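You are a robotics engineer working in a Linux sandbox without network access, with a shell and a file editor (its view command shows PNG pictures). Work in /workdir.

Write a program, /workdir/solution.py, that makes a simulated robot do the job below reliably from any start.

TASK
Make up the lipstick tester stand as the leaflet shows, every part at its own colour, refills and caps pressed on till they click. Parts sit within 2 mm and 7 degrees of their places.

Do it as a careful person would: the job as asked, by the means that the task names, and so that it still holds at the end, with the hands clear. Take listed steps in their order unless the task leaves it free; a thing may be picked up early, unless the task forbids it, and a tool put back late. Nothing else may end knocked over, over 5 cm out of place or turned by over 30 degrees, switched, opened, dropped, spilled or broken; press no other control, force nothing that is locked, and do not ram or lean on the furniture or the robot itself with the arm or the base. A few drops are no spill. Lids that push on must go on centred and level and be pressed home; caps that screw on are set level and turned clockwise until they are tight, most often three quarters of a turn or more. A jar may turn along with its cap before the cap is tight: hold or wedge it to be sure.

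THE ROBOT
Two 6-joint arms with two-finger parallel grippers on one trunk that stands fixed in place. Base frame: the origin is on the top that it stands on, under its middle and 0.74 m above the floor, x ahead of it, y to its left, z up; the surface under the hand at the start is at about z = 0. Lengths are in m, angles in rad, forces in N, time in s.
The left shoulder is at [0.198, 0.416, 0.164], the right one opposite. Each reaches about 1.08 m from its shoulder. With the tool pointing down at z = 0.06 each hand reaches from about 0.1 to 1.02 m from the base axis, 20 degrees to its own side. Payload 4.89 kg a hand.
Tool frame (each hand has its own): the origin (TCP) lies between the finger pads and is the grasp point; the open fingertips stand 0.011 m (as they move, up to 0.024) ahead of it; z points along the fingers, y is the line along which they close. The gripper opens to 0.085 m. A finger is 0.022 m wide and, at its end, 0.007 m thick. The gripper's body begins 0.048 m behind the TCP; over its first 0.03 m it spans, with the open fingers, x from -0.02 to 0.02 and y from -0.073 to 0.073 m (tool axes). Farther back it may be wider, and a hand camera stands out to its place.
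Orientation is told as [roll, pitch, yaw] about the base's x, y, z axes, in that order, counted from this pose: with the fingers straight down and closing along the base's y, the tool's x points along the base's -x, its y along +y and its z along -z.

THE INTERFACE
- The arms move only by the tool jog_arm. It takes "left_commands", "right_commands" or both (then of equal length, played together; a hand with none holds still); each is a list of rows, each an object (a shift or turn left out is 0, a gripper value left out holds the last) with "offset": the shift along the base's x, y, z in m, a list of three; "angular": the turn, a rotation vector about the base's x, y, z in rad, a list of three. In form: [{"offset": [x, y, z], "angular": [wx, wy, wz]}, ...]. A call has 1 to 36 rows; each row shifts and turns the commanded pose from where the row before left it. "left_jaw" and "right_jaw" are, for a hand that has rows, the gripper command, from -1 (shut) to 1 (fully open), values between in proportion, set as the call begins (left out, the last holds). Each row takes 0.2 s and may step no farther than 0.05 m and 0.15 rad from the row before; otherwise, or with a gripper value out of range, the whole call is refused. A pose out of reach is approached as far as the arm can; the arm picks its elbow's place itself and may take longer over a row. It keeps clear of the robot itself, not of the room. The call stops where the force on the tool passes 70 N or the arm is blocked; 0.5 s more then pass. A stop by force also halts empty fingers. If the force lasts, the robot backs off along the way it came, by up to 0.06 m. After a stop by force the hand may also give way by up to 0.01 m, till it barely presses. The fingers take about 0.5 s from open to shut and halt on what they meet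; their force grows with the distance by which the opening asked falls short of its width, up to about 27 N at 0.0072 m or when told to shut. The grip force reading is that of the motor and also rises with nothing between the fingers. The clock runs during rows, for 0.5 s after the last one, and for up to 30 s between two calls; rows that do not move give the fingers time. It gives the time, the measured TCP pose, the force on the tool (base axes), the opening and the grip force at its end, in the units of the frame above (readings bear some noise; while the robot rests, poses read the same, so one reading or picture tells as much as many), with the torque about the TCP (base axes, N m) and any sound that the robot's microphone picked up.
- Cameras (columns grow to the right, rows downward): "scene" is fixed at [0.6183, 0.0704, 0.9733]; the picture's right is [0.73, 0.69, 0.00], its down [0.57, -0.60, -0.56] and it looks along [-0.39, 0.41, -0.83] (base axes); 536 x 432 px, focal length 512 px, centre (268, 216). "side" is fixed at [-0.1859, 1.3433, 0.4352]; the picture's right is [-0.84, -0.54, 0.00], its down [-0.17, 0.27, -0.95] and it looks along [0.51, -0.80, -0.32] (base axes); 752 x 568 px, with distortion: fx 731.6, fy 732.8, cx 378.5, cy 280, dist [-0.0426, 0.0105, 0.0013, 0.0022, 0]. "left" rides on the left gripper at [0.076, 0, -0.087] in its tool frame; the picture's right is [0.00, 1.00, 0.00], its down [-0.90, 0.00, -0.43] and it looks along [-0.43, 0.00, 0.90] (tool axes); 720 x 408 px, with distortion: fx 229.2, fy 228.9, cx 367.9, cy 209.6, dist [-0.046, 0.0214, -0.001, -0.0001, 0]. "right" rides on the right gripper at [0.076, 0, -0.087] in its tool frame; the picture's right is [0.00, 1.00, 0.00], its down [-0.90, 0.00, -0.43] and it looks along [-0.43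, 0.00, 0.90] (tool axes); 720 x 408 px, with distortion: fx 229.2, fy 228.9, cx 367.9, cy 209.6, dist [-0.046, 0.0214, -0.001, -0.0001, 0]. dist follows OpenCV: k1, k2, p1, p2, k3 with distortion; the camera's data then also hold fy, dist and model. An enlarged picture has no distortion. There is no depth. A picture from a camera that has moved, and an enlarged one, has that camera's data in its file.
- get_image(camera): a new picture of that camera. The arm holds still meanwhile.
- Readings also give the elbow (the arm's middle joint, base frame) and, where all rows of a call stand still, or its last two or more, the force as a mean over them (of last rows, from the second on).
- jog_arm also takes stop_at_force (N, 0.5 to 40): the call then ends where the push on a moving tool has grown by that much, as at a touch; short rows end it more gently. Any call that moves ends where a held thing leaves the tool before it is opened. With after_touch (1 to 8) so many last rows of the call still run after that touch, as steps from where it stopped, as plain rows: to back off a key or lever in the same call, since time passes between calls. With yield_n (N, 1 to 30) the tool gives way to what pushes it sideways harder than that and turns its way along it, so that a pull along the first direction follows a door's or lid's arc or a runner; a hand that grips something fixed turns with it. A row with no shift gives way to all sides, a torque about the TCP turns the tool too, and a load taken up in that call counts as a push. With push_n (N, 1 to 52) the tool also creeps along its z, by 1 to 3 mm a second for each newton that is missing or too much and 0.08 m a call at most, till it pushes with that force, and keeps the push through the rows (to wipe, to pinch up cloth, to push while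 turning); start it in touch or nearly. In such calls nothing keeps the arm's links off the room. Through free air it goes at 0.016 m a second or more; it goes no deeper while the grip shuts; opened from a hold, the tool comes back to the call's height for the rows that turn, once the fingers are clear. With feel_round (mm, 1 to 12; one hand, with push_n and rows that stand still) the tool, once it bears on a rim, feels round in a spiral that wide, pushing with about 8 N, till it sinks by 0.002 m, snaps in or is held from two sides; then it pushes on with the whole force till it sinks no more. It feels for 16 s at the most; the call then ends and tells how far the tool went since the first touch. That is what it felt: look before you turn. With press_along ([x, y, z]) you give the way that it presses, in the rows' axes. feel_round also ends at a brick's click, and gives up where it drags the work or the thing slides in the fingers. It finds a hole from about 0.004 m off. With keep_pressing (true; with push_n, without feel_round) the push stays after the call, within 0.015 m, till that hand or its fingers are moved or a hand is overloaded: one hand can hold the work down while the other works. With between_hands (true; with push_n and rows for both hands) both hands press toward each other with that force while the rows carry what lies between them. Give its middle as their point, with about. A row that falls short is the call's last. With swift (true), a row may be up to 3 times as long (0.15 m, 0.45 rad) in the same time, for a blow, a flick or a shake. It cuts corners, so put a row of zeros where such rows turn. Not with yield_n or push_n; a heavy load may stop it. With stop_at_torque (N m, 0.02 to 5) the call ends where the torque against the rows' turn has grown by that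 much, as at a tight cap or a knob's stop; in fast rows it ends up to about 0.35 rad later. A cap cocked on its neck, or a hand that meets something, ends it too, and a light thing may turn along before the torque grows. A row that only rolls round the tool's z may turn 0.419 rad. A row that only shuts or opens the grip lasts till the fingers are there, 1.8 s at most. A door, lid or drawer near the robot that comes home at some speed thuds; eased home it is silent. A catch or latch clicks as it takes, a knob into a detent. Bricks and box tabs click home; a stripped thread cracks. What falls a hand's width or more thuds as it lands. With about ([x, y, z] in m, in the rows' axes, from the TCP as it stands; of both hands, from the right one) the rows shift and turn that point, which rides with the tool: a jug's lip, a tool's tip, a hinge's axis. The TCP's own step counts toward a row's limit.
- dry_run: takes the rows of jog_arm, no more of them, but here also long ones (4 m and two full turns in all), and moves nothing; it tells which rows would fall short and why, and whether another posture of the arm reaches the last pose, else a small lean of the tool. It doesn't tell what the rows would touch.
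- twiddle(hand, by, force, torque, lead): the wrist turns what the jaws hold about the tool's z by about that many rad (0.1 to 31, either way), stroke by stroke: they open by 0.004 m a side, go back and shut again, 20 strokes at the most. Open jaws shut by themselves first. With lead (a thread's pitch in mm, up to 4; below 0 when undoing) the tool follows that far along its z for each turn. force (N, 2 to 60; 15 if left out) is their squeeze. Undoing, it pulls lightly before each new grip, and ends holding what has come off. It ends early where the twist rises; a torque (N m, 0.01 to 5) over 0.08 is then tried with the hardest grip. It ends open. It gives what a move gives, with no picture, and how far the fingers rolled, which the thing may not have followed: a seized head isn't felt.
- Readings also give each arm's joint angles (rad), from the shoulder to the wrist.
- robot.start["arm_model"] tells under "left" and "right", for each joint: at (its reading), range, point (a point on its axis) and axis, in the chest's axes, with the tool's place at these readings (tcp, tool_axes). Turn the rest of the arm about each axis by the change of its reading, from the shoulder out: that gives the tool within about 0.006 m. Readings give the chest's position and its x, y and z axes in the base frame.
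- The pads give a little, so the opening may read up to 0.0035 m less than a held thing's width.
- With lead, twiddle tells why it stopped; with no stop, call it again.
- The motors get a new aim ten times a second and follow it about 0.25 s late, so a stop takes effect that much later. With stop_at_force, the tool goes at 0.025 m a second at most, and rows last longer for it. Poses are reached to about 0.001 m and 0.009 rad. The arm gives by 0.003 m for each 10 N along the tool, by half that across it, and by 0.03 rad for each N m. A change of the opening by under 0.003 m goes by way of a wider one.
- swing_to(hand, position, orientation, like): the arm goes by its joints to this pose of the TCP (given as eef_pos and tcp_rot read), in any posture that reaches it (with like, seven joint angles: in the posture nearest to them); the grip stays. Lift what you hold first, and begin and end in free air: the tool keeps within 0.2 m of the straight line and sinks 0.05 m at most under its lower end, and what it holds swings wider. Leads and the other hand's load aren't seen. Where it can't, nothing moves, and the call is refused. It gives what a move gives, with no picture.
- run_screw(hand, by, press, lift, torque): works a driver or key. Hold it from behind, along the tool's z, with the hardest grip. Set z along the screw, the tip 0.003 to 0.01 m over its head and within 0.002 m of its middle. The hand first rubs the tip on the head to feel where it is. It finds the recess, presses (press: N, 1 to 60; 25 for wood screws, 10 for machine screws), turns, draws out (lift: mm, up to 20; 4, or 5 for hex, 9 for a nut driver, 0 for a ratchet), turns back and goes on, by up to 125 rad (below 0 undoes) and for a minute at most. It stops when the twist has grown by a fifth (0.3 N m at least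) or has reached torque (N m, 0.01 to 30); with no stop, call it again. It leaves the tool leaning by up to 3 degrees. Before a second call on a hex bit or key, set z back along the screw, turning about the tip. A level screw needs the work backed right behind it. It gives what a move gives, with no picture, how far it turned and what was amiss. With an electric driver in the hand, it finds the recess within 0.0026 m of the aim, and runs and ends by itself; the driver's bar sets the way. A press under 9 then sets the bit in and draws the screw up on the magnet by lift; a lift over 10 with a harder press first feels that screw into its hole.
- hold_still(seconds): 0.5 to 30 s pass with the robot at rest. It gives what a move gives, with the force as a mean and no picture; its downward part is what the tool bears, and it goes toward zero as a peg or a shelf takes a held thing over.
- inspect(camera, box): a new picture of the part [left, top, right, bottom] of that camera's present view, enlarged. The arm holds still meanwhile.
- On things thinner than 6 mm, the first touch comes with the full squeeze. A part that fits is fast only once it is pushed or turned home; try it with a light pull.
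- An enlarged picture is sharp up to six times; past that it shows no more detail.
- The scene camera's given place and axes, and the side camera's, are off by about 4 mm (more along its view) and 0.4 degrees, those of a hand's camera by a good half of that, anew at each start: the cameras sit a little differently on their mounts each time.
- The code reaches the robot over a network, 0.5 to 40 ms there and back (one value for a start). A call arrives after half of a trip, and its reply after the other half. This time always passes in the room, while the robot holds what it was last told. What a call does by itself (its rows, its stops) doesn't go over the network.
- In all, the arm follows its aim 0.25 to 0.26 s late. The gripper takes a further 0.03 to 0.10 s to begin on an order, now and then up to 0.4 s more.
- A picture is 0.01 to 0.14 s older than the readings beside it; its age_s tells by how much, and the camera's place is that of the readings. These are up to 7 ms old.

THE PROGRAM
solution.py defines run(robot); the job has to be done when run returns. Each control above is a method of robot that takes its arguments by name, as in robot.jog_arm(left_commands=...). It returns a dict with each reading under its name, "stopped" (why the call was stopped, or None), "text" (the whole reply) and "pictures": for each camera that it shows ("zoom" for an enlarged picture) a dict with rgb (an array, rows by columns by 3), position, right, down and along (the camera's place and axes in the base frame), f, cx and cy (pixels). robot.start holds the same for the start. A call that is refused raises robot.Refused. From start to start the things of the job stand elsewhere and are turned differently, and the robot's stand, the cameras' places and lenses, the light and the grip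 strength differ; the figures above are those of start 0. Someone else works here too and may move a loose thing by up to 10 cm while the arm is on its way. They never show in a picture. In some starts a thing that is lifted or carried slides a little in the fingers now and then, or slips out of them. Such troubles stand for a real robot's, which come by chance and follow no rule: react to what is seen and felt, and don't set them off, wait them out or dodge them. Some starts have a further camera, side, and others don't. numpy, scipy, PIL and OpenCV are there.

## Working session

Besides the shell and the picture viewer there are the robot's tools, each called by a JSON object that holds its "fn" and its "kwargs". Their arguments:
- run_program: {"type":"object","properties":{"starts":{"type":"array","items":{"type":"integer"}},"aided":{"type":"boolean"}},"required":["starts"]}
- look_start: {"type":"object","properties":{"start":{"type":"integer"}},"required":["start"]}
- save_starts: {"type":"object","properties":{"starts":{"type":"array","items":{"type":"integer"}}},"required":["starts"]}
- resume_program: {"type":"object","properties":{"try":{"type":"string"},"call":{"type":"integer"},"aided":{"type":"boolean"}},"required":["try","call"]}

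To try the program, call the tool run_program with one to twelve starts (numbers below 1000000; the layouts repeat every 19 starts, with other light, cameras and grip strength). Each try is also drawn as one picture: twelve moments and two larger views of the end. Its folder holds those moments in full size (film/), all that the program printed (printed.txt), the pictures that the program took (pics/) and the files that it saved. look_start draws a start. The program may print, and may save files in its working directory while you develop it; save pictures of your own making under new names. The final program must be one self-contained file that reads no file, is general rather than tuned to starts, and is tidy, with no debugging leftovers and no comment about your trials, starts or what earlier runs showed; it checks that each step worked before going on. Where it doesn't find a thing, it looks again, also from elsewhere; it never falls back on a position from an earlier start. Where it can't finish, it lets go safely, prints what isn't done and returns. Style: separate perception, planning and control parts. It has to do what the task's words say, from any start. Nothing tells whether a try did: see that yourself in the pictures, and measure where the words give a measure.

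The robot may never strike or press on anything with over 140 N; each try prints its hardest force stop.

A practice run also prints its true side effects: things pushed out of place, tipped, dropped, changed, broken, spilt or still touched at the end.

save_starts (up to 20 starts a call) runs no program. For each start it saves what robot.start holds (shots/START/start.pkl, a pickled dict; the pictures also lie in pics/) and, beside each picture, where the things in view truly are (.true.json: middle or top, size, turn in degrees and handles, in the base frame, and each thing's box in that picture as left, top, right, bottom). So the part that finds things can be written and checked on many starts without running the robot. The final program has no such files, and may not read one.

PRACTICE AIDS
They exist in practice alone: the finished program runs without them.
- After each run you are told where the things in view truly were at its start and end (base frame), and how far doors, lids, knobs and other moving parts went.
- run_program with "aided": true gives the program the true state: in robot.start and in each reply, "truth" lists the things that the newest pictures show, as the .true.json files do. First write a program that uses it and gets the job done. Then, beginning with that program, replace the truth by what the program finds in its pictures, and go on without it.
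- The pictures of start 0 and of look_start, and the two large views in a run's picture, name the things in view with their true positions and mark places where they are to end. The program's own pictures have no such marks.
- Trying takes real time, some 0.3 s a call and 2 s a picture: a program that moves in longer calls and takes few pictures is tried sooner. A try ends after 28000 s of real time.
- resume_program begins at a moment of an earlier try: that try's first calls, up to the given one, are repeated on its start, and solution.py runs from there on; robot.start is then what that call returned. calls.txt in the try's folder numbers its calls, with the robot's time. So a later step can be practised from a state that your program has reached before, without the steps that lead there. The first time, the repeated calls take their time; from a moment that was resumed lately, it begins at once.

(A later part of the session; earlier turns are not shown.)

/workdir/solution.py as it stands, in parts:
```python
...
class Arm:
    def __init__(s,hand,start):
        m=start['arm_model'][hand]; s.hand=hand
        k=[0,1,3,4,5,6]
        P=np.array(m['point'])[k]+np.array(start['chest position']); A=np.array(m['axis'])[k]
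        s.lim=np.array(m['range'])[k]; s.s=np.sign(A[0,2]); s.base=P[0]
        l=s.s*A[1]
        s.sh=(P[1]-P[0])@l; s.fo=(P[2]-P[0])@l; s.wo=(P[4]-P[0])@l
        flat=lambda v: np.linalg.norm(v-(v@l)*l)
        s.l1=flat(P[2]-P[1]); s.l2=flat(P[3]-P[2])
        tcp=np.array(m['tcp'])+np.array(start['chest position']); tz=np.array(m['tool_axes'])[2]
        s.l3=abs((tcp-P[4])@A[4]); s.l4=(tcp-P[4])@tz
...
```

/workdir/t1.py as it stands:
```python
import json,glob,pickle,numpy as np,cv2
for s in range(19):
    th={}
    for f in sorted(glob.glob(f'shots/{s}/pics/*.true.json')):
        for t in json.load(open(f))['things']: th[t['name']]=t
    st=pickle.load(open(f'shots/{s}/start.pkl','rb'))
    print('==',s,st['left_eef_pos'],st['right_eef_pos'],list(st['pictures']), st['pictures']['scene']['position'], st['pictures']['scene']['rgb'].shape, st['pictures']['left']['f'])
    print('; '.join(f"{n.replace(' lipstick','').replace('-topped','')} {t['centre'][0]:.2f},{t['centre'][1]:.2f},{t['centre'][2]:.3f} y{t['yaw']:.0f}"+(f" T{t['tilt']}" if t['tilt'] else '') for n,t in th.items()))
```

View /workdir/start0/pics/000_scene.png

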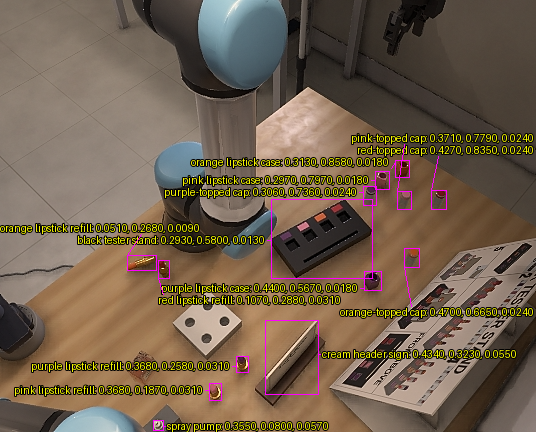

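```bash
cd /workdir && python3 t1.py && cat col2.py | head -40 && python3 - <<'E'
import pickle,json
st=pickle.load(open('shots/0/start.pkl','rb'))
print(st.keys()); print({k:(v if k!='rgb' else v.shape) for k,v in st['pictures']['left'].items()})
print(json.dumps(json.load(open('shots/0/pics/000_scene.true.json')))[:1500])
E
```

```text
== 0 [0.2078, 0.9195, 0.2967] [0.4741, 0.0255, 0.254] ['scene', 'right', 'left', 'side'] [0.6183 0.0704 0.9733] (432, 536, 3) 229.2
black tester stand 0.29,0.58,0.013 y-105; red case 0.14,0.52,0.018 y45; orange case 0.31,0.86,0.018 y140; pink case 0.30,0.80,0.018 y-73; purple case 0.44,0.57,0.018 y-23; cream header sign 0.43,0.32,0.055 y-88; red refill 0.11,0.29,0.031 y-58; red cap 0.43,0.83,0.024 y105; orange refill 0.05,0.27,0.009 y-17 T98; orange cap 0.47,0.67,0.024 y40; pink refill 0.37,0.19,0.031 y2; pink cap 0.37,0.78,0.024 y117; purple refill 0.37,0.26,0.031 y-164; purple cap 0.31,0.74,0.024 y80; spray pump 0.35,0.08,0.057 y-90; leaflet 0.64,-0.03,0.133 y-90
== 1 [0.4919, 0.4869, 0.3054] [0.6536, -0.2819, 0.272] ['scene', 'right', 'left', 'side'] [ 0.4266 -0.5417  0.9608] (432, 536, 3) 229.2
black tester stand 0.17,0.21,0.013 y155; red case 0.33,0.30,0.018 y3; orange case 0.16,0.39,0.018 y45; pink case 0.45,0.15,0.018 y-40; purple case 0.23,0.01,0.018 y1; cream header sign 0.45,-0.24,0.055 y-100; red refill 0.06,-0.12,0.031 y87; red cap 0.33,0.44,0.024 y120; orange refill 0.28,0.00,0.031 y100; orange cap 0.32,0.20,0.024 y169; pink refill 0.25,-0.25,0.039 y-86; pink cap 0.47,0.27,0.024 y12; purple refill 0.14,-0.01,0.031 y-162; purple cap 0.37,0.19,0.024 y-29; leaflet 0.64,-0.47,0.133 y-90; slotted sign holder 0.45,-0.24,0.009 y-100
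== 2 [0.2068, 0.9245, 0.3235] [0.3832, 0.0644, 0.3364] ['scene', 'right', 'left', 'side'] [0.5856 1.1099 0.7851] (432, 536, 3) 229.2
black tester stand 0.20,0.66,0.013 y49; red case 0.34,0.79,0.018 y-35; orange case 0.34,0.61,0.018 y-157; pink case 0.34,0.90,0.018 y80; purple case 0.25,0.80,0.018 y-28; cream header sign 0.41,0.32,0.055 y-88; red cap 0.40,0.76,0.024 y116; orange refill 0.26,0.35,0.031 y114; orange cap 0.37,0.72,0.024 y100; pink refill 0.26,0.19,0.031 y94; pink cap 0.47,0.64,0.024 y172; purple refill 0.33,0.38,0.031 y151; purple cap 0.42,0.69,0.024 y170; spray pump 0.35,0.08,0.057 y-90; pump holder 0.35,0.08,0.041 y-90; neroli flask 0.24,0.12,0.041 y-76
== 3 [0.2074, 0.9215, 0.2601] [0.4676, 0.0802, 0.2513] ['scene', 'right', 'left', 'side'] [0.446  1.2775 0.6658] (432, 536, 3) 229.2
black tester stand 0.20,0.69,0.013 y-77; red case 0.40,0.53,0.018 y-145; orange case 0.47,0.73,0.018 y-101; pink case 0.32,0.54,0.018 y-146; purple case 0.38,0.64,0.018 y-70; cream header sign 0.42,0.25,0.055 y-53; red refill 0.18,0.26,0.031 y-63; red cap 0.31,0.87,0.024 y-73; orange refill 0.17,0.47,0.031 y-73; orange cap 0.45,0.79,0.024 y106; pink refill 0.28,0.24,0.031 y-112; pink cap 0.36,0.76,0.024 y-82; purple refill 0.21,0.41,0.031 y152; purple cap 0.38,0.80,0.024 y-70; spray pump 0.35,0.13,0.057 y-90; leaflet 0.64,0.03,0.133 y-90
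== 4 [0.2073, 0.9215, 0.311] [0.4691, 0.0718, 0.2673] ['scene', 'right', 'left', 'side'] [0.545  1.2936 1.1694] (432, 536, 3) 229.2
black tester stand 0.27,0.58,0.013 y-153; red case 0.31,0.74,0.018 y140; orange case 0.23,0.81,0.018 y153; pink case 0.46,0.72,0.018 y-179; purple case 0.29,0.80,0.018 y20; cream header sign 0.43,0.29,0.055 y-95; red refill 0.26,0.25,0.031 y-122; red cap 0.32,0.93,0.024 y-122; orange refill 0.20,0.43,0.038 y-132 T6; orange cap 0.27,0.88,0.024 y-68; pink refill 0.33,0.28,0.031 y-78; pink cap 0.44,0.85,0.024 y-69; purple refill 0.37,0.40,0.031 y-11; purple cap 0.38,0.72,0.024 y-124; spray pump 0.35,0.13,0.057 y-90; leaflet 0.64,0.03,0.133 y-90
== 5 [0.4788, 0.4506, 0.2672] [0.4711, 0.0585, 0.2631] ['scene', 'right', 'left', 'side'] [ 0.2169 -0.7027  0.6701] (432, 536, 3) 229.2
black tester stand 0.23,0.12,0.013 y-97; red case 0.36,0.25,0.018 y-84; orange case 0.37,0.17,0.018 y-39; pink case 0.31,0.32,0.018 y-92; purple case 0.23,0.34,0.018 y-47; cream header sign 0.38,-0.23,0.055 y-80; red refill 0.14,-0.12,0.031 y-93; red cap 0.30,0.41,0.024 y-36; orange refill 0.11,-0.06,0.031 y-26; orange cap 0.44,0.37,0.024 y64; pink refill 0.29,-0.25,0.039 y-98; pink cap 0.39,0.33,0.024 y15; purple refill 0.20,-0.08,0.031 y-14; purple cap 0.47,0.19,0.024 y28; leaflet 0.61,0.13,0.133 y-85; slotted sign holder 0.38,-0.23,0.009 y-80
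== 6 [0.2063, 0.9291, 0.2578] [0.4733, 0.0347, 0.2773] ['scene', 'right', 'left', 'side'] [ 0.4082 -0.1664  0.8968] (432, 536, 3) 229.2
black tester stand 0.22,0.59,0.013 y-94; red case 0.39,0.58,0.018 y91; orange case 0.35,0.69,0.018 y-62; pink case 0.23,0.82,0.018 y-70; purple case 0.24,0.93,0.018 y-109; cream header sign 0.38,0.28,0.055 y-85; red refill 0.13,0.21,0.031 y-122; red cap 0.36,0.93,0.024 y88; orange refill 0.19,0.35,0.010 y-163 T97; orange cap 0.40,0.83,0.024 y89; pink refill 0.32,0.26,0.031 y-3; pink cap 0.29,0.75,0.024 y88; purple refill 0.29,0.38,0.039 y-87; purple cap 0.44,0.67,0.024 y49; spray pump 0.35,0.13,0.057 y-90; leaflet 0.64,0.03,0.133 y-90
== 7 [0.2074, 0.9221, 0.2999] [0.3854, 0.0487, 0.3183] ['scene', 'right', 'left', 'side'] [0.5644 1.2922 1.2042] (432, 536, 3) 229.2
black tester stand 0.29,0.63,0.013 y1; red case 0.35,0.89,0.018 y-10; orange case 0.48,0.56,0.018 y-136; pink case 0.29,0.81,0.018 y34; purple case 0.23,0.77,0.018 y-51; cream header sign 0.41,0.37,0.055 y-111; red refill 0.14,0.30,0.031 y-109; red cap 0.48,0.92,0.024 y40; orange refill 0.19,0.45,0.031 y-76; orange cap 0.46,0.76,0.024 y-98; pink refill 0.34,0.39,0.031 y76; pink cap 0.34,0.79,0.024 y-12; purple refill 0.29,0.40,0.031 y-150; purple cap 0.41,0.82,0.024 y13; spray pump 0.35,0.13,0.057 y-90; pump holder 0.35,0.13,0.041 y-90
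== 8 [0.4142, 0.4621, 0.3123] [0.4673, 0.0821, 0.3338] ['scene', 'right', 'left', 'side'] [ 0.0573 -0.1937  0.8347] (432, 536, 3) 229.2
black tester stand 0.29,0.57,0.013 y-27; red case 0.16,0.84,0.018 y76; orange case 0.28,0.74,0.018 y42; pink case 0.23,0.78,0.018 y81; purple case 0.27,0.69,0.018 y46; cream header sign 0.36,0.33,0.055 y-93; red refill 0.17,0.17,0.031 y55; red cap 0.30,0.82,0.024 y-102; orange refill 0.16,0.27,0.009 y-134 T96; orange cap 0.30,0.86,0.024 y-57; pink refill 0.28,0.31,0.039 y-75; pink cap 0.36,0.77,0.024 y161; purple refill 0.27,0.35,0.039 y-75; purple cap 0.38,0.71,0.024 y-104; spray pump 0.35,0.08,0.057 y-90; leaflet 0.58,0.43,0.133 y-88
== 9 [0.2081, 0.9135, 0.3286] [0.4741, 0.0292, 0.2945] ['scene', 'right', 'left', 'side'] [-0.1339  1.2616  0.6654] (432, 536, 3) 229.2
black tester stand 0.28,0.52,0.013 y-178; red case 0.11,0.66,0.018 y-138; orange case 0.44,0.67,0.018 y91; pink case 0.23,0.72,0.018 y41; purple case 0.37,0.82,0.018 y-16; cream header sign 0.37,0.32,0.055 y-90; red refill 0.15,0.26,0.031 y-61; red cap 0.29,0.87,0.024 y-108; orange refill 0.24,0.41,0.031 y128; orange cap 0.40,0.87,0.024 y-138; pink refill 0.28,0.25,0.039 y-103; pink cap 0.34,0.63,0.024 y176; purple refill 0.29,0.40,0.031 y-165; purple cap 0.28,0.70,0.024 y-151; leaflet 0.64,0.03,0.133 y-90; spray pump 0.35,0.13,0.057 y-90
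== 10 [0.2081, 0.9174, 0.3437] [0.4747, 0.0066, 0.2619] ['scene', 'right', 'left', 'side'] [0.5549 1.0359 0.9607] (432, 536, 3) 229.2
black tester stand 0.18,0.66,0.013 y-57; red case 0.30,0.82,0.018 y141; orange case 0.48,0.93,0.018 y-123; pink case 0.22,0.85,0.018 y-56; purple case 0.18,0.46,0.018 y85; cream header sign 0.41,0.29,0.055 y-87; red refill 0.26,0.26,0.039 y-90; red cap 0.40,0.88,0.024 y-101; orange refill 0.18,0.32,0.009 y53 T98; orange cap 0.33,0.88,0.024 y56; pink refill 0.30,0.26,0.039 y-90; pink cap 0.36,0.75,0.024 y34; purple refill 0.31,0.51,0.031 y45; purple cap 0.42,0.61,0.024 y9; leaflet 0.64,0.03,0.133 y-90; spray pump 0.35,0.13,0.057 y-90
== 11 [0.2081, 0.9171, 0.3488] [0.4724, 0.0497, 0.2743] ['scene', 'right', 'left', 'side'] [0.5532 0.0244 0.9738] (432, 536, 3) 229.2
black tester stand 0.25,0.66,0.013 y109; red case 0.39,0.68,0.018 y-98; orange case 0.14,0.57,0.018 y-136; pink case 0.45,0.70,0.018 y105; purple case 0.30,0.49,0.018 y-44; cream header sign 0.46,0.31,0.055 y-87; red refill 0.17,0.24,0.031 y-154; red cap 0.50,0.87,0.024 y125; orange refill 0.38,0.52,0.031 y57; orange cap 0.33,0.83,0.024 y-25; pink refill 0.30,0.20,0.031 y38; pink cap 0.26,0.86,0.024 y-74; purple refill 0.28,0.34,0.039 y-90; purple cap 0.37,0.81,0.024 y-162; spray pump 0.35,0.13,0.057 y-90; leaflet 0.64,0.03,0.133 y-90
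== 12 [0.2085, 0.9124, 0.3294] [0.3826, 0.0663, 0.2759] ['scene', 'right', 'left', 'side'] [-0.3265 -0.0905  0.7851] (432, 536, 3) 229.2
black tester stand 0.27,0.55,0.013 y-108; red case 0.17,0.70,0.018 y-12; orange case 0.40,0.80,0.018 y-30; pink case 0.30,0.87,0.018 y-71; purple case 0.11,0.64,0.018 y-9; cream header sign 0.38,0.29,0.055 y-80; red refill 0.09,0.27,0.031 y-101; red cap 0.42,0.92,0.024 y105; orange refill 0.13,0.32,0.031 y-135; orange cap 0.27,0.82,0.024 y-6; pink refill 0.18,0.22,0.031 y-90; pink cap 0.39,0.85,0.024 y-129; purple refill 0.34,0.34,0.018 y-13 T68; purple cap 0.37,0.72,0.024 y-10; spray pump 0.35,0.13,0.057 y-90; pump holder 0.35,0.13,0.041 y-90
== 13 [0.2079, 0.9182, 0.2987] [0.3826, 0.0681, 0.2726] ['scene', 'right', 'left', 'side'] [0.5818 0.0053 0.9481] (432, 536, 3) 229.2
black tester stand 0.24,0.67,0.013 y-90; red case 0.36,0.59,0.018 y31; orange case 0.14,0.75,0.018 y101; pink case 0.53,0.88,0.018 y11; purple case 0.43,0.66,0.018 y-140; cream header sign 0.39,0.30,0.055 y-89; red refill 0.33,0.24,0.031 y151; red cap 0.20,0.89,0.024 y115; orange refill 0.22,0.44,0.031 y69; orange cap 0.40,0.83,0.024 y140; pink refill 0.17,0.26,0.039 y-122; pink cap 0.34,0.74,0.024 y-87; purple refill 0.19,0.30,0.039 y-122; purple cap 0.35,0.86,0.024 y-69; spray pump 0.35,0.13,0.057 y-90; pump holder 0.35,0.13,0.041 y-90
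== 14 [0.2079, 0.9166, 0.3202] [0.3826, 0.0667, 0.301] ['scene', 'right', 'left', 'side'] [0.629  1.1545 0.8071] (432, 536, 3) 229.2
black tester stand 0.29,0.64,0.013 y-100; red case 0.51,0.90,0.018 y122; orange case 0.26,0.49,0.018 y99; pink case 0.18,0.63,0.018 y-75; purple case 0.39,0.57,0.018 y47; cream header sign 0.38,0.39,0.055 y-103; red refill 0.10,0.30,0.031 y-107; red cap 0.36,0.93,0.024 y-132; orange refill 0.18,0.41,0.031 y82; orange cap 0.22,0.81,0.024 y-111; pink refill 0.24,0.23,0.031 y78; pink cap 0.31,0.81,0.024 y-115; purple refill 0.22,0.44,0.031 y-78; purple cap 0.40,0.76,0.024 y-2; spray pump 0.35,0.13,0.057 y-90; pump holder 0.35,0.13,0.041 y-90
== 15 [0.208, 0.9141, 0.3034] [0.6534, -0.2819, 0.272] ['scene', 'right', 'left', 'side'] [0.5691 1.6149 0.9043] (432, 536, 3) 229.2
black tester stand 0.14,0.69,0.013 y124; red case 0.31,0.69,0.018 y147; orange case 0.12,0.88,0.018 y-39; pink case 0.30,0.88,0.018 y23; purple case 0.48,0.83,0.018 y-31; cream header sign 0.41,0.32,0.055 y-91; red refill 0.15,0.27,0.039 y-76; red cap 0.33,0.78,0.024 y177; orange refill 0.26,0.42,0.031 y-104; orange cap 0.22,0.88,0.024 y46; pink refill 0.27,0.33,0.031 y0; pink cap 0.36,0.69,0.024 y-87; purple refill 0.36,0.43,0.031 y-59; purple cap 0.41,0.78,0.024 y11; supply carton 0.47,-0.48,0.045 y-86
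== 16 [0.2078, 0.9195, 0.2772] [0.4654, 0.0934, 0.3178] ['scene', 'right', 'left', 'side'] [-0.2589  0.0122  0.9166] (432, 536, 3) 229.2
black tester stand 0.30,0.65,0.013 y-13; red case 0.14,0.60,0.018 y-92; orange case 0.24,0.81,0.018 y-29; pink case 0.04,0.76,0.018 y-166; purple case 0.14,0.82,0.018 y-148; cream header sign 0.47,0.31,0.055 y-110; red refill 0.12,0.23,0.031 y-16; red cap 0.34,0.84,0.024 y-104; orange refill 0.17,0.32,0.031 y26; orange cap 0.42,0.76,0.024 y-106; pink refill 0.28,0.23,0.031 y109; pink cap 0.34,0.76,0.024 y80; purple refill 0.32,0.36,0.039 y-26 T4; purple cap 0.45,0.61,0.024 y20; spray pump 0.35,0.13,0.057 y-90; leaflet 0.64,0.03,0.133 y-90
== 17 [0.208, 0.9175, 0.2842] [0.4654, 0.0933, 0.3197] ['scene', 'right', 'left', 'side'] [0.2977 1.21   0.8225] (432, 536, 3) 229.2
black tester stand 0.25,0.61,0.013 y-86; red case 0.53,0.85,0.018 y145; orange case 0.44,0.57,0.018 y111; pink case 0.22,0.76,0.018 y-146; purple case 0.41,0.73,0.018 y31; cream header sign 0.43,0.22,0.055 y-97; red refill 0.16,0.31,0.031 y71; red cap 0.41,0.79,0.024 y-157; orange refill 0.19,0.41,0.031 y-148; orange cap 0.32,0.75,0.024 y89; pink refill 0.29,0.20,0.039 y-83; pink cap 0.37,0.68,0.024 y2; purple refill 0.33,0.43,0.031 y-33; purple cap 0.38,0.64,0.024 y159; spray pump 0.35,0.08,0.057 y-90; pump holder 0.35,0.08,0.041 y-90
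== 18 [0.3527, 0.5019, 0.3254] [0.4742, 0.0253, 0.2905] ['scene', 'right', 'left', 'side'] [-0.3563  1.309   1.5088] (432, 536, 3) 229.2
black tester stand 0.26,0.58,0.013 y6; red case 0.16,0.80,0.018 y45; orange case 0.20,0.69,0.018 y-4; pink case 0.33,0.88,0.018 y86; purple case 0.43,0.70,0.018 y178; cream header sign 0.39,0.33,0.055 y-97; red refill 0.29,0.24,0.031 y180; red cap 0.31,0.71,0.024 y-129; orange refill 0.04,0.55,0.009 y-132 T97; orange cap 0.40,0.86,0.024 y-151; pink refill 0.31,0.36,0.039 y-75; pink cap 0.26,0.79,0.024 y4; purple refill 0.29,0.41,0.039 y-75; purple cap 0.36,0.81,0.024 y98; leaflet 0.64,0.03,0.133 y-90; spray pump 0.35,0.13,0.057 y-90
import pickle,re,numpy as np,collections
from kin_core import *
from scipy.optimize import least_squares
np.set_printoptions(precision=4,suppress=True,linewidth=160)
st=pickle.load(open('shots/0/start.pkl','rb'));L=Arm('left',st);RA=Arm('right',st)
D=[dict(d,hand='left',w=0.085) for d in pickle.load(open('runs/005_start0/dry.pkl','rb'))]+pickle.load(open('runs/008_start0/dry.pkl','rb'))
S=[]
for d in D:
    m=re.search(r"short: row (\d) \(row \d: the arm would meet the (robot's body|other arm); short by ([\d.]+) m and ([\d.]+)",d['text'])
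    if m and int(m[1])>=3 and not (d['w']>0.08 and m[1]!='4'): S.append(dict(d,p=d['end']+float(m[3])*d['rad'],why=m[2]))
def links(s,p,R):
    q=s.ik(p,R); ph=s.s*q[0]; u=np.array([np.cos(ph),np.sin(ph),0]); l=s.s*np.array([-np.sin(ph),np.cos(ph),0]); b=s.base
    d2=np.cos(q[1])*Z+np.sin(q[1])*u; d3=np.cos(q[1]+q[2])*Z+np.sin(q[1]+q[2])*u
    sh=b+0.138*l; el=b+0.007*l+0.425*d2; w1=el+0.392*d3; w2=w1+0.127*l; c=p-0.242*R[:,2]; e=(c-w2)/0.1
    return q,u,l,d2,d3,sh,el,w1,w2,c,e
def pseg(P,a,b):
    t=np.clip((P-a)@(b-a)/((b-a)@(b-a)),0,1); return np.linalg.norm(P-a-t[:,None]*(b-a),axis=1)
def line(a,b,n=12): return a+np.linspace(0,1,n)[:,None]*(b-a)
if __name__=='__main__':
  for d in S:
    if d['hand']!='left' or d['w']>0.08: continue
    q,u,l,d2,d3,sh,el,w1,w2,c,e=links(L,d['p'],d['R']); p=d['p'];R=d['R']; w=d['w']
    tip=np.array([[x,s*(w/2+y),z] for x in(-.011,0,.011) for s in(-1,1) for y in (0,.007) for z in(0.0225,0,-0.015)])@R.T+p
    cam=(R@[0.076,0,-0.087]+p)[None]
    b=L.base
    def cl(P): return dict(base=(np.hypot(*(P-b)[:,:2].T)).min(),sh=pseg(P,sh-0.1*l,sh+0.02*l).min(),up=pseg(P,sh,sh+.4*d2).min())
    d['t']=cl(tip);d['c']=cl(cam);d['w2']=cl(line(w2-0.02*e,w2+0.1*e));d['w1']=cl(line(w1-0.02*l,w1+0.12*l)); d['tilt']=np.degrees(np.arccos(-R[2,2])); d['q']=q
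  A=[d for d in S if 't' in d]
  A.sort(key=lambda d:d['t']['base'])
  for d in A[::4]: print(d['w'],'r %.3f z %.3f tilt %2.0f'%(np.hypot(*(d['p']-L.base)[:2]),d['p'][2],d['tilt']),'tip',np.array(list(d['t'].values()))[:2],'cam',np.array(list(d['c'].values())),'w2 %.3f w1 %.3f'%(d['w2']['up'],min(d['w1']['base'],9)))
  print('pole');print(np.array([[*d['p'],Rot.from_matrix(d['R']@DOWN).as_rotvec()[2],np.hypot(*d['p'][:2])] for d in S if d['hand']=='pole'])[::2])
  print('right');
  for d in S[::3]:
      if d['hand']=='right': print(d['p']-[.06,.42,0],round(np.hypot(*(d['p']-L.base)[:2]),3),d['why'],round(Rot.from_matrix(d['R']@DOWN).as_rotvec()[2],2),d['q'][0])
dict_keys(['stopped', 'text', 'time', 'left_eef_pos', 'left_tcp_rot', 'left_force', 'left_torque', 'left_gripper_width', 'left_gripper_force', 'left_joint angles', 'left_elbow', 'right_eef_pos', 'right_tcp_rot', 'right_force', 'right_torque', 'right_gripper_width', 'right_gripper_force', 'right_joint angles', 'right_elbow', 'chest position', 'chest axes', 'pictures', 'arm_model'])
{'position': array([0.132 , 0.9209, 0.3839]), 'right': array([-4.e-04,  1.e+00,  3.e-04]), 'down': array([9.034e-01, 2.000e-04, 4.288e-01]), 'along': array([ 4.288e-01,  4.000e-04, -9.034e-01]), 'f': 229.2, 'cx': 367.9, 'cy': 209.6, 'fy': 228.9, 'dist': array([-0.046 ,  0.0214, -0.001 , -0.0001,  0.    ]), 'model': 'radial', 'age_s': 0.113, 'rgb': (408, 720, 3)}
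{"time_s": 0.0, "things": [{"name": "black tester stand", "centre": [0.293, 0.58, 0.013], "size": [0.2, 0.1, 0.026], "yaw": -105.0, "tilt": 0, "foot_top_z": [0.0, 0.026], "box": [271, 199, 372, 278]}, {"name": "red lipstick case", "centre": [0.135, 0.521, 0.018], "size": [0.022, 0.022, 0.036], "yaw": 45.0, "tilt": 0, "foot_top_z": [0.0, 0.036]}, {"name": "orange lipstick case", "centre": [0.313, 0.858, 0.018], "size": [0.022, 0.022, 0.036], "yaw": 140.0, "tilt": 0, "foot_top_z": [0.0, 0.036], "box": [395, 160, 409, 177]}, {"name": "pink lipstick case", "centre": [0.297, 0.797, 0.018], "size": [0.022, 0.022, 0.036], "yaw": -73.0, "tilt": 0, "foot_top_z": [0.0, 0.036], "box": [375, 171, 389, 189]}, {"name": "purple lipstick case", "centre": [0.44, 0.567, 0.018], "size": [0.022, 0.022, 0.036], "yaw": -23.0, "tilt": 0, "foot_top_z": [0.0, 0.036], "box": [364, 271, 381, 290]}, {"name": "cream header sign", "centre": [0.434, 0.323, 0.055], "size": [0.14, 0.004, 0.1], "yaw": -88.0, "tilt": 0, "foot_top_z": [0.005, 0.105], "box": [265, 320, 318, 394]}, {"name": "red lipstick refill", "centre": [0.107, 0.288, 0.031], "size": [0.021, 0.021, 0.063], "yaw": -58.0, "tilt": 0, "foot_top_z": [0.0, 0.063], "box": [158, 260, 169, 278]}, {"name": "red-topped cap", "centre": [0.427, 0.835, 0.024], "size": [0.021, 0.021, 0.048], "yaw": 105.0, "tilt": 0, "foot_top_z": [0.0, 0.048], "box": [431, 190, 446, 209]}, {"name": "orange lipstick refill", "centre": [0.051, 0.268, 0.009], "size": [0.021, 0.
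```

```bash
mkdir -p /workdir/src /workdir/dev && cd /workdir && cat > src/a_base.py <<'E'
"""Makes up the lipstick tester stand: four cases, four refills, four caps and the header sign.

The file has four parts: the model of the robot and the job, perception, planning and control.
"""
import itertools
from dataclasses import dataclass, field, replace

import cv2
import numpy as np
from scipy import ndimage
from scipy.optimize import least_squares
from scipy.spatial.transform import Rotation

# ======================================================================================
# Model: geometry, the robot and the things of the job
# ======================================================================================

X, Y, Z = np.eye(3)
DOWN = np.diag([-1.0, 1.0, -1.0])


def turn(vector):
    """Rotation matrix of a rotation vector."""
    return Rotation.from_rotvec(vector).as_matrix()


def rotvec(matrix):
    return Rotation.from_matrix(matrix).as_rotvec()


def norm(v):
    return np.linalg.norm(v, axis=-1)


def unit(v):
    return v / np.maximum(norm(v), 1e-12)[..., None]


def dot(a, b):
    return (a * b).sum(-1)


def wrap(angle, period=2 * np.pi):
    return (angle + period / 2) % period - period / 2


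def heading(angle):
    """Level unit vector that points at this angle."""
    return np.stack([np.cos(angle), np.sin(angle), np.zeros_like(angle)], -1)


def bearing(v):
    return np.arctan2(v[..., 1], v[..., 0])


def frame(position=(0, 0, 0), rotation=np.eye(3)):
    """Poses are 4 x 4 matrices; most functions also take stacks of them."""
    position, rotation = np.asarray(position, float), np.asarray(rotation, float)
    pose = np.zeros(np.broadcast_shapes(position.shape[:-1], rotation.shape[:-2]) + (4, 4))
    pose[..., :3, :3], pose[..., :3, 3], pose[..., 3, 3] = rotation, position, 1
    return pose


def origin(pose):
    return pose[..., :3, 3]


def axes(pose):
    return pose[..., :3, :3]


def shifted(pose, offset):
    return frame(origin(pose) + offset, axes(pose))


def carry(pose, points):
    """Points (n x 3) given in the frame of a pose, in the base frame."""
    return points @ np.swapaxes(axes(pose), -1, -2) + origin(pose)[..., None, :]


def between(a, b, count):
    """Poses on the straight way from a (left out) to b."""
    steps = np.arange(1, count + 1)[:, None] / count
    return frame(origin(a) + steps * (origin(b) - origin(a)), turn(steps * rotvec(axes(b) @ axes(a).T)) @ axes(a))


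def segment_distance(points, a, b):
    along = np.clip(dot(points - a, b - a) / dot(b - a, b - a), 0, 1)
    return norm(points - a - along[..., None] * (b - a))


def pointing_down(position, yaw):
    """Tool pose with the fingers straight down and the camera looking toward this heading."""
    return frame(position, turn(np.multiply.outer(yaw, Z)) @ DOWN)


FULL_OPENING = 0.085


def tip_reach(opening):
    """How far the fingertips stand ahead of the TCP."""
    return np.sqrt(0.0571 ** 2 - (opening / 2 - 0.0049) ** 2) - 0.0329 + 0.0094 * opening


def hand_boxes(opening):
    """The gripper and its camera as boxes (x, y and z ranges) in the tool frame."""
    tip, half = tip_reach(opening), opening / 2
    boxes = [((-0.038, 0.038), (-0.038, 0.038), (-0.16, -0.078)),
             ((-0.015, 0.015), (-0.069, 0.069), (-0.092, -0.078)),
             ((-0.056, -0.035), (-0.02, 0.02), (-0.12, -0.085)),
             ((0.066, 0.098), (-0.014, 0.014), (-0.118, -0.083))]
    for side in (-1, 1):
        for width, inner, outer, back, front in ((0.011, half, half + 0.008, tip - 0.010, tip),
                                                 (0.011, half, half + 0.015, tip - 0.036, tip - 0.010),
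                                                 (0.018, half, half + 0.030, tip - 0.052, tip - 0.036),
                                                 (0.020, 0, min(0.073, half + 0.05), -0.078, tip - 0.052)):
            boxes.append(((-width, width), (side * inner, side * outer), (back, front)))
    return boxes


class Arm:
    """Kinematics of one arm, and how far its hand keeps from the robot's own body."""

    JOINTS = [0, 1, 3, 4, 5, 6]

    def __init__(self, name, start):
        model, chest = start["arm_model"][name], np.array(start["chest position"])
        points = np.array(model["point"])[self.JOINTS] + chest
        spins = np.array(model["axis"])[self.JOINTS]
        self.limits = np.array(model["range"])[self.JOINTS]
        self.sense, self.base = np.sign(spins[0, 2]), points[0]
        side = self.sense * spins[1]
        self.shoulder_out, self.elbow_out, self.wrist_out = (points[[1, 2, 4]] - points[0]) @ side
        self.upper, self.fore = (norm(v - (v @ side) * side) for v in np.diff(points[1:4], axis=0))
        to_tool = np.array(model["tcp"]) + chest - points[4]
        self.wrist, self.tool = abs(to_tool @ spins[4]), to_tool @ np.array(model["tool_axes"])[2]

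    def joints(self, pose):
        """Inverse kinematics with the elbow up; NaN where the pose is out of reach."""
        ahead = pose[..., :3, 2]
        flange = origin(pose) - self.tool * ahead - self.base
        with np.errstate(invalid="ignore"):
            swing = bearing(flange) - self.sense * np.arcsin(self.wrist_out / norm(flange[..., :2]))
            out, across = heading(swing), heading(swing + np.pi / 2)
            link = unit(np.cross(ahead, across))
            wrist = flange - self.wrist * link
            far, high = dot(wrist, out), wrist[..., 2]
            elbow = np.arccos((far ** 2 + high ** 2 - self.upper ** 2 - self.fore ** 2) / (2 * self.upper * self.fore))
        lift = np.arctan2(far, high) - np.arctan2(self.fore * np.sin(elbow), self.upper + self.fore * np.cos(elbow))
        pitch = wrap(lift + elbow - np.arctan2(-link[..., 2], dot(link, out)) - 1.8) + 1.8
        lean = wrap(np.pi / 2 - np.arctan2(self.sense * dot(ahead, across), dot(ahead, np.cross(across, link))))
        back = -pose[..., :3, 0]
        roll = -self.sense * np.arctan2(dot(back, np.cross(link, ahead)), dot(back, link))
        return np.stack([self.sense * wrap(swing), lift, elbow, pitch, lean, roll], -1)

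    def links(self, q):
        """Forward kinematics: the tool's pose and the corner points of the arm."""
        swing = self.sense * q[..., 0]
        out, across = heading(swing), heading(swing + np.pi / 2)
        side = self.sense * across
        lift, bend, pitch, lean, roll = (a[..., None] for a in (
            q[..., 1], q[..., 1] + q[..., 2], q[..., 1] + q[..., 2] - q[..., 3], q[..., 4] - np.pi / 2, -self.sense * q[..., 5]))
        upper = self.upper * (np.cos(lift) * Z + np.sin(lift) * out)
        elbow = self.base + self.elbow_out * side + upper
        wrist1 = elbow + self.fore * (np.cos(bend) * Z + np.sin(bend) * out)
        wrist2 = wrist1 + (self.wrist_out - self.elbow_out) * side
        link = np.cos(pitch) * out - np.sin(pitch) * Z
        ahead = np.cos(lean) * np.cross(across, link) - np.sin(lean) * side
        first = -np.cos(roll) * link - np.sin(roll) * np.cross(link, ahead)
        flange = wrist2 + self.wrist * link
        pose = frame(flange + self.tool * ahead, np.stack([first, np.cross(ahead, first), ahead], -1))
        return dict(pose=pose, side=side, shoulder=self.base + self.shoulder_out * side, upper=upper,
                    elbow=elbow, wrist1=wrist1, wrist2=wrist2, flange=flange)

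    def capsules(self, q):
        """The arm as capsules (end, end, radius), from its foot to the hand's body."""
        k = self.links(q)
        base, shoulder, side = self.base + 0 * k["side"], k["shoulder"], k["side"]
        foot = base * (1, 1, 0)
        return [(foot - 0.01 * Z, foot + 0.044 * Z, 0.092),
                (foot + 0.063 * Z, base + 0.02 * Z, 0.0863),
                (shoulder - 0.1 * side, shoulder + 0.02 * side, 0.0687),
                (shoulder, shoulder + 0.4 * k["upper"], 0.089),
                (shoulder, shoulder + k["upper"], 0.07),
                (shoulder + k["upper"], k["elbow"], 0.07),
                (k["elbow"], k["wrist1"], 0.055),
                (k["wrist1"] - 0.02 * side, k["wrist2"], 0.055),
                (k["wrist2"], k["flange"], 0.055),
                (k["flange"], origin(k["pose"]) - 0.03 * k["pose"][..., :3, 2], 0.08)]

    def clearance(self, q, opening, others=()):
        """Least gap from the hand and wrist to the arm's root and to other capsules; -1 beyond the joints' range."""
        k = self.links(q)
        tip, half = tip_reach(opening), opening / 2
        balls = [(0.0788, 0, -0.1052, 0.0201)] + [(0, 0, z, 0.0551) for z in (-0.1, -0.14, -0.18, -0.22)]
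        for s in (-1, 1):
            balls += [(0, s * (half - 0.0028), tip + 0.0035, 0.0024), (0, s * (half + 0.0024), tip - 0.0161, 0.0135),
                      (0, s * (half + 0.0134), tip - 0.0579, 0.0221), (0, s * 0.0398, -0.0797, 0.0289)]
        balls = np.array(balls)
        link = unit(k["flange"] - k["wrist2"])
        wrist = [k["wrist2"] + d * link for d in (-0.02, 0.02, 0.06, 0.1)] + [k["wrist1"] + d * k["side"] for d in (-0.02, 0.03, 0.08)]
        centres = np.concatenate([carry(k["pose"], balls[:, :3]), np.stack(wrist, -2)], -2)
        radii = np.r_[balls[:, 3], [0.0337] * 4, [0.0527] * 3]
        gaps = [(segment_distance(centres, a[..., None, :], b[..., None, :]) - radii).min(-1) - r
                for a, b, r in self.capsules(q)[:4] + list(others)]
        forearm = np.stack([k["elbow"] + d * (k["wrist1"] - k["elbow"]) for d in np.linspace(0, 1, 7)], -2)
        gaps += [segment_distance(forearm, a, b).min(-1) - r - 0.05 for a, b, r in others]
        within = ((q > self.limits[:, 0] + 0.04) & (q < self.limits[:, 1] - 0.04)).all(-1) & (q[..., 2] > 0.3)
        return np.where(within, np.min(gaps, 0), -1.0)


TRUNK = [(0.0 * Z, 0.2 * Z - 0.03 * X, 0.07), (0.2 * Z - 0.045 * X, 0.8 * Z - 0.225 * X, 0.055)]
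E
cat > dev/survey_run.py <<'E'
import pickle
class Hand:
    def __init__(self, robot, name):
        self.robot, self.name, self.arm = robot, name, Arm(name, robot.start)
        self.reply = robot.start
    @property
    def pose(self):
        return frame(self.reply[self.name + "_eef_pos"], Rotation.from_euler("xyz", self.reply[self.name + "_tcp_rot"]).as_matrix() @ DOWN)
    @property
    def q(self): return np.array(self.reply[self.name + "_joint angles"])[Arm.JOINTS]
    def follow(self, path, rest=1, **options):
        poses = np.concatenate([self.pose[None], path])
        cost = np.r_[0, np.cumsum(np.maximum(norm(np.diff(origin(poses), axis=0)) / 0.048, norm(rotvec(axes(poses[1:]) @ np.swapaxes(axes(poses[:-1]), 1, 2))) / 0.143))]
        n = max(1, int(np.ceil(cost[-1])))
        at = np.interp(np.linspace(0, cost[-1], n + 1), cost, np.arange(len(poses)))
        i = np.minimum(at.astype(int), len(poses) - 2); f = (at - i)[:, None]
        P = origin(poses[i]) + f * (origin(poses[i + 1]) - origin(poses[i]))
        R = turn(f * rotvec(axes(poses[i + 1]) @ np.swapaxes(axes(poses[i]), 1, 2))) @ axes(poses[i])
        rows = [dict(offset=list(d), angular=list(w)) for d, w in zip(np.diff(P, axis=0), rotvec(R[1:] @ np.swapaxes(R[:-1], 1, 2)))] + [{}] * rest
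        for k in range(0, len(rows), 36):
            self.reply = self.robot.jog_arm(**{self.name + "_commands": rows[k:k + 36]}, **options)
        e = origin(self.pose) - origin(path[-1]); a = norm(rotvec(axes(self.pose) @ axes(path[-1]).T))
        if norm(e) > 0.004 or a > 0.03 or self.reply['stopped']: print('off', self.name, origin(path[-1]).round(3), e.round(4), round(a, 3), self.reply['stopped'], [k for k in self.reply if 'reach' in k])
    def swing(self, *goals, **k):
        q = [self.arm.joints(self.pose)] + [self.arm.joints(g) for g in goals]
        Q = np.concatenate([np.linspace(a, b, 30)[1:] for a, b in zip(q, q[1:])])
        self.follow(self.arm.links(Q)['pose'], **k)
def run(robot):
    L, R = Hand(robot, 'left'), Hand(robot, 'right'); pics = []; truth = {}
    def keep(r, cam, key=None):
        p = dict(r['pictures'][key or cam]); p['png'] = cv2.imencode('.png', p.pop('rgb'))[1]; p['cam'] = cam; p['tool'] = L.pose; p['q'] = L.q; p['qr'] = R.q; p['w'] = L.reply['left_gripper_width']
        pics.append(p)
        for t in r.get('truth', []): truth[t['name']] = t
    def shot(cam='left'): keep(robot.get_image(camera=cam), cam)
    for c in robot.start['pictures']: keep(robot.start, c)
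    def polar(h, az, r, z, yaw): return pointing_down(h.arm.base * (1, 1, 0) + r * heading(az) + z * Z, az + yaw)
    d = origin(R.pose) - R.arm.base; az = bearing(d)
    R.swing(polar(R, az, 0.40, 0.30, -az), polar(R, -0.87, 0.38, 0.25, -az))
    d = origin(L.pose) - L.arm.base
    for a in np.radians(np.linspace(75, -72, 7)):
        L.swing(polar(L, a, 0.48, 0.27, -np.pi / 2)); shot()
    for a in np.radians(np.linspace(-85, 110, 8)):
        L.swing(polar(L, a, 0.30, 0.24, -np.pi / 2)); shot()
    shot('scene')
    if 'side' in robot.start['pictures']: shot('side')
    s = truth['black tester stand']; c = np.array(s['centre'])
    if c[1] < 0.35:
        R.swing(polar(R, -1.75, 0.38, 0.25, -az))
        L.swing(polar(L, -0.9, 0.5, 0.27, -np.pi / 2))
        for a in (-48, -62, -76):
            L.swing(polar(L, np.radians(a), 0.70, 0.27, -np.pi / 2)); shot()
    print('t', L.reply['time'])
    pickle.dump(dict(pics=pics, truth=truth, start={k: v for k, v in robot.start.items() if k != 'pictures'}), open('survey.pkl', 'wb'))
E
cat src/a_base.py dev/survey_run.py > solution.py && cat > dev/t_kin.py <<'E'
import sys,pickle; sys.path.insert(0,'/workdir')
from solution import *
np.set_printoptions(precision=4,suppress=True,linewidth=160)
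st=pickle.load(open('/workdir/shots/1/start.pkl','rb'))
class Rb: start=st
for n in('left','right'):
    h=Hand(Rb,n); print(h.q,h.arm.joints(h.pose),np.abs(h.arm.links(h.q)['pose']-h.pose).max())
    q=np.random.default_rng(0).uniform([-2,-.5,1,1,.8,-3],[2,1,2.5,2.5,2.3,3],(5,6)); print(np.abs(h.arm.joints(h.arm.links(q)['pose'])-q).max())
h=Hand(Rb,'left')
for r,z,A in((0.48,.27,np.linspace(75,-72,7)),(0.30,.24,np.linspace(-85,110,8)),(.7,.27,np.array([-48,-62,-76]))):
    a=np.radians(A); P=pointing_down(h.arm.base*(1,1,0)+r*heading(a)+z*Z,a-np.pi/2); q=h.arm.joints(P); print(q[[0,-1]],h.arm.clearance(q,0.085,TRUNK))
E
python3 dev/t_kin.py
```

```text
[-0.464 -0.176  1.836  1.66   1.571 -0.464] [-0.4651 -0.176   1.8367  1.6607  1.5708 -0.4651] 0.00040904828431759244
6.661338147750939e-16
[0.007 0.255 1.473 1.728 1.571 0.007] [0.0067 0.2553 1.4727 1.7279 1.5708 0.0067] 0.00020366821372212594
6.661338147750939e-16
[[-1.5919 -0.0554  1.8227  1.7672  1.5708 -1.8537]
 [ 0.9737 -0.0554  1.8227  1.7672  1.5708 -1.8537]] [0.2703 0.2703 0.2703 0.2703 0.2703 0.2703 0.1533]
[[ 1.0205 -0.5467  2.2331  1.6864  1.5708 -2.0338]
 [-2.3829 -0.5467  2.2331  1.6864  1.5708 -2.0338]] [0.0659 0.1409 0.1409 0.1409 0.1409 0.1409 0.1409 0.1409]
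[[ 0.6451  0.4796  1.1658  1.6454  1.5708 -1.7634]
 [ 1.1338  0.4796  1.1658  1.6454  1.5708 -1.7634]] [0.3498 0.3031 0.2392]
```

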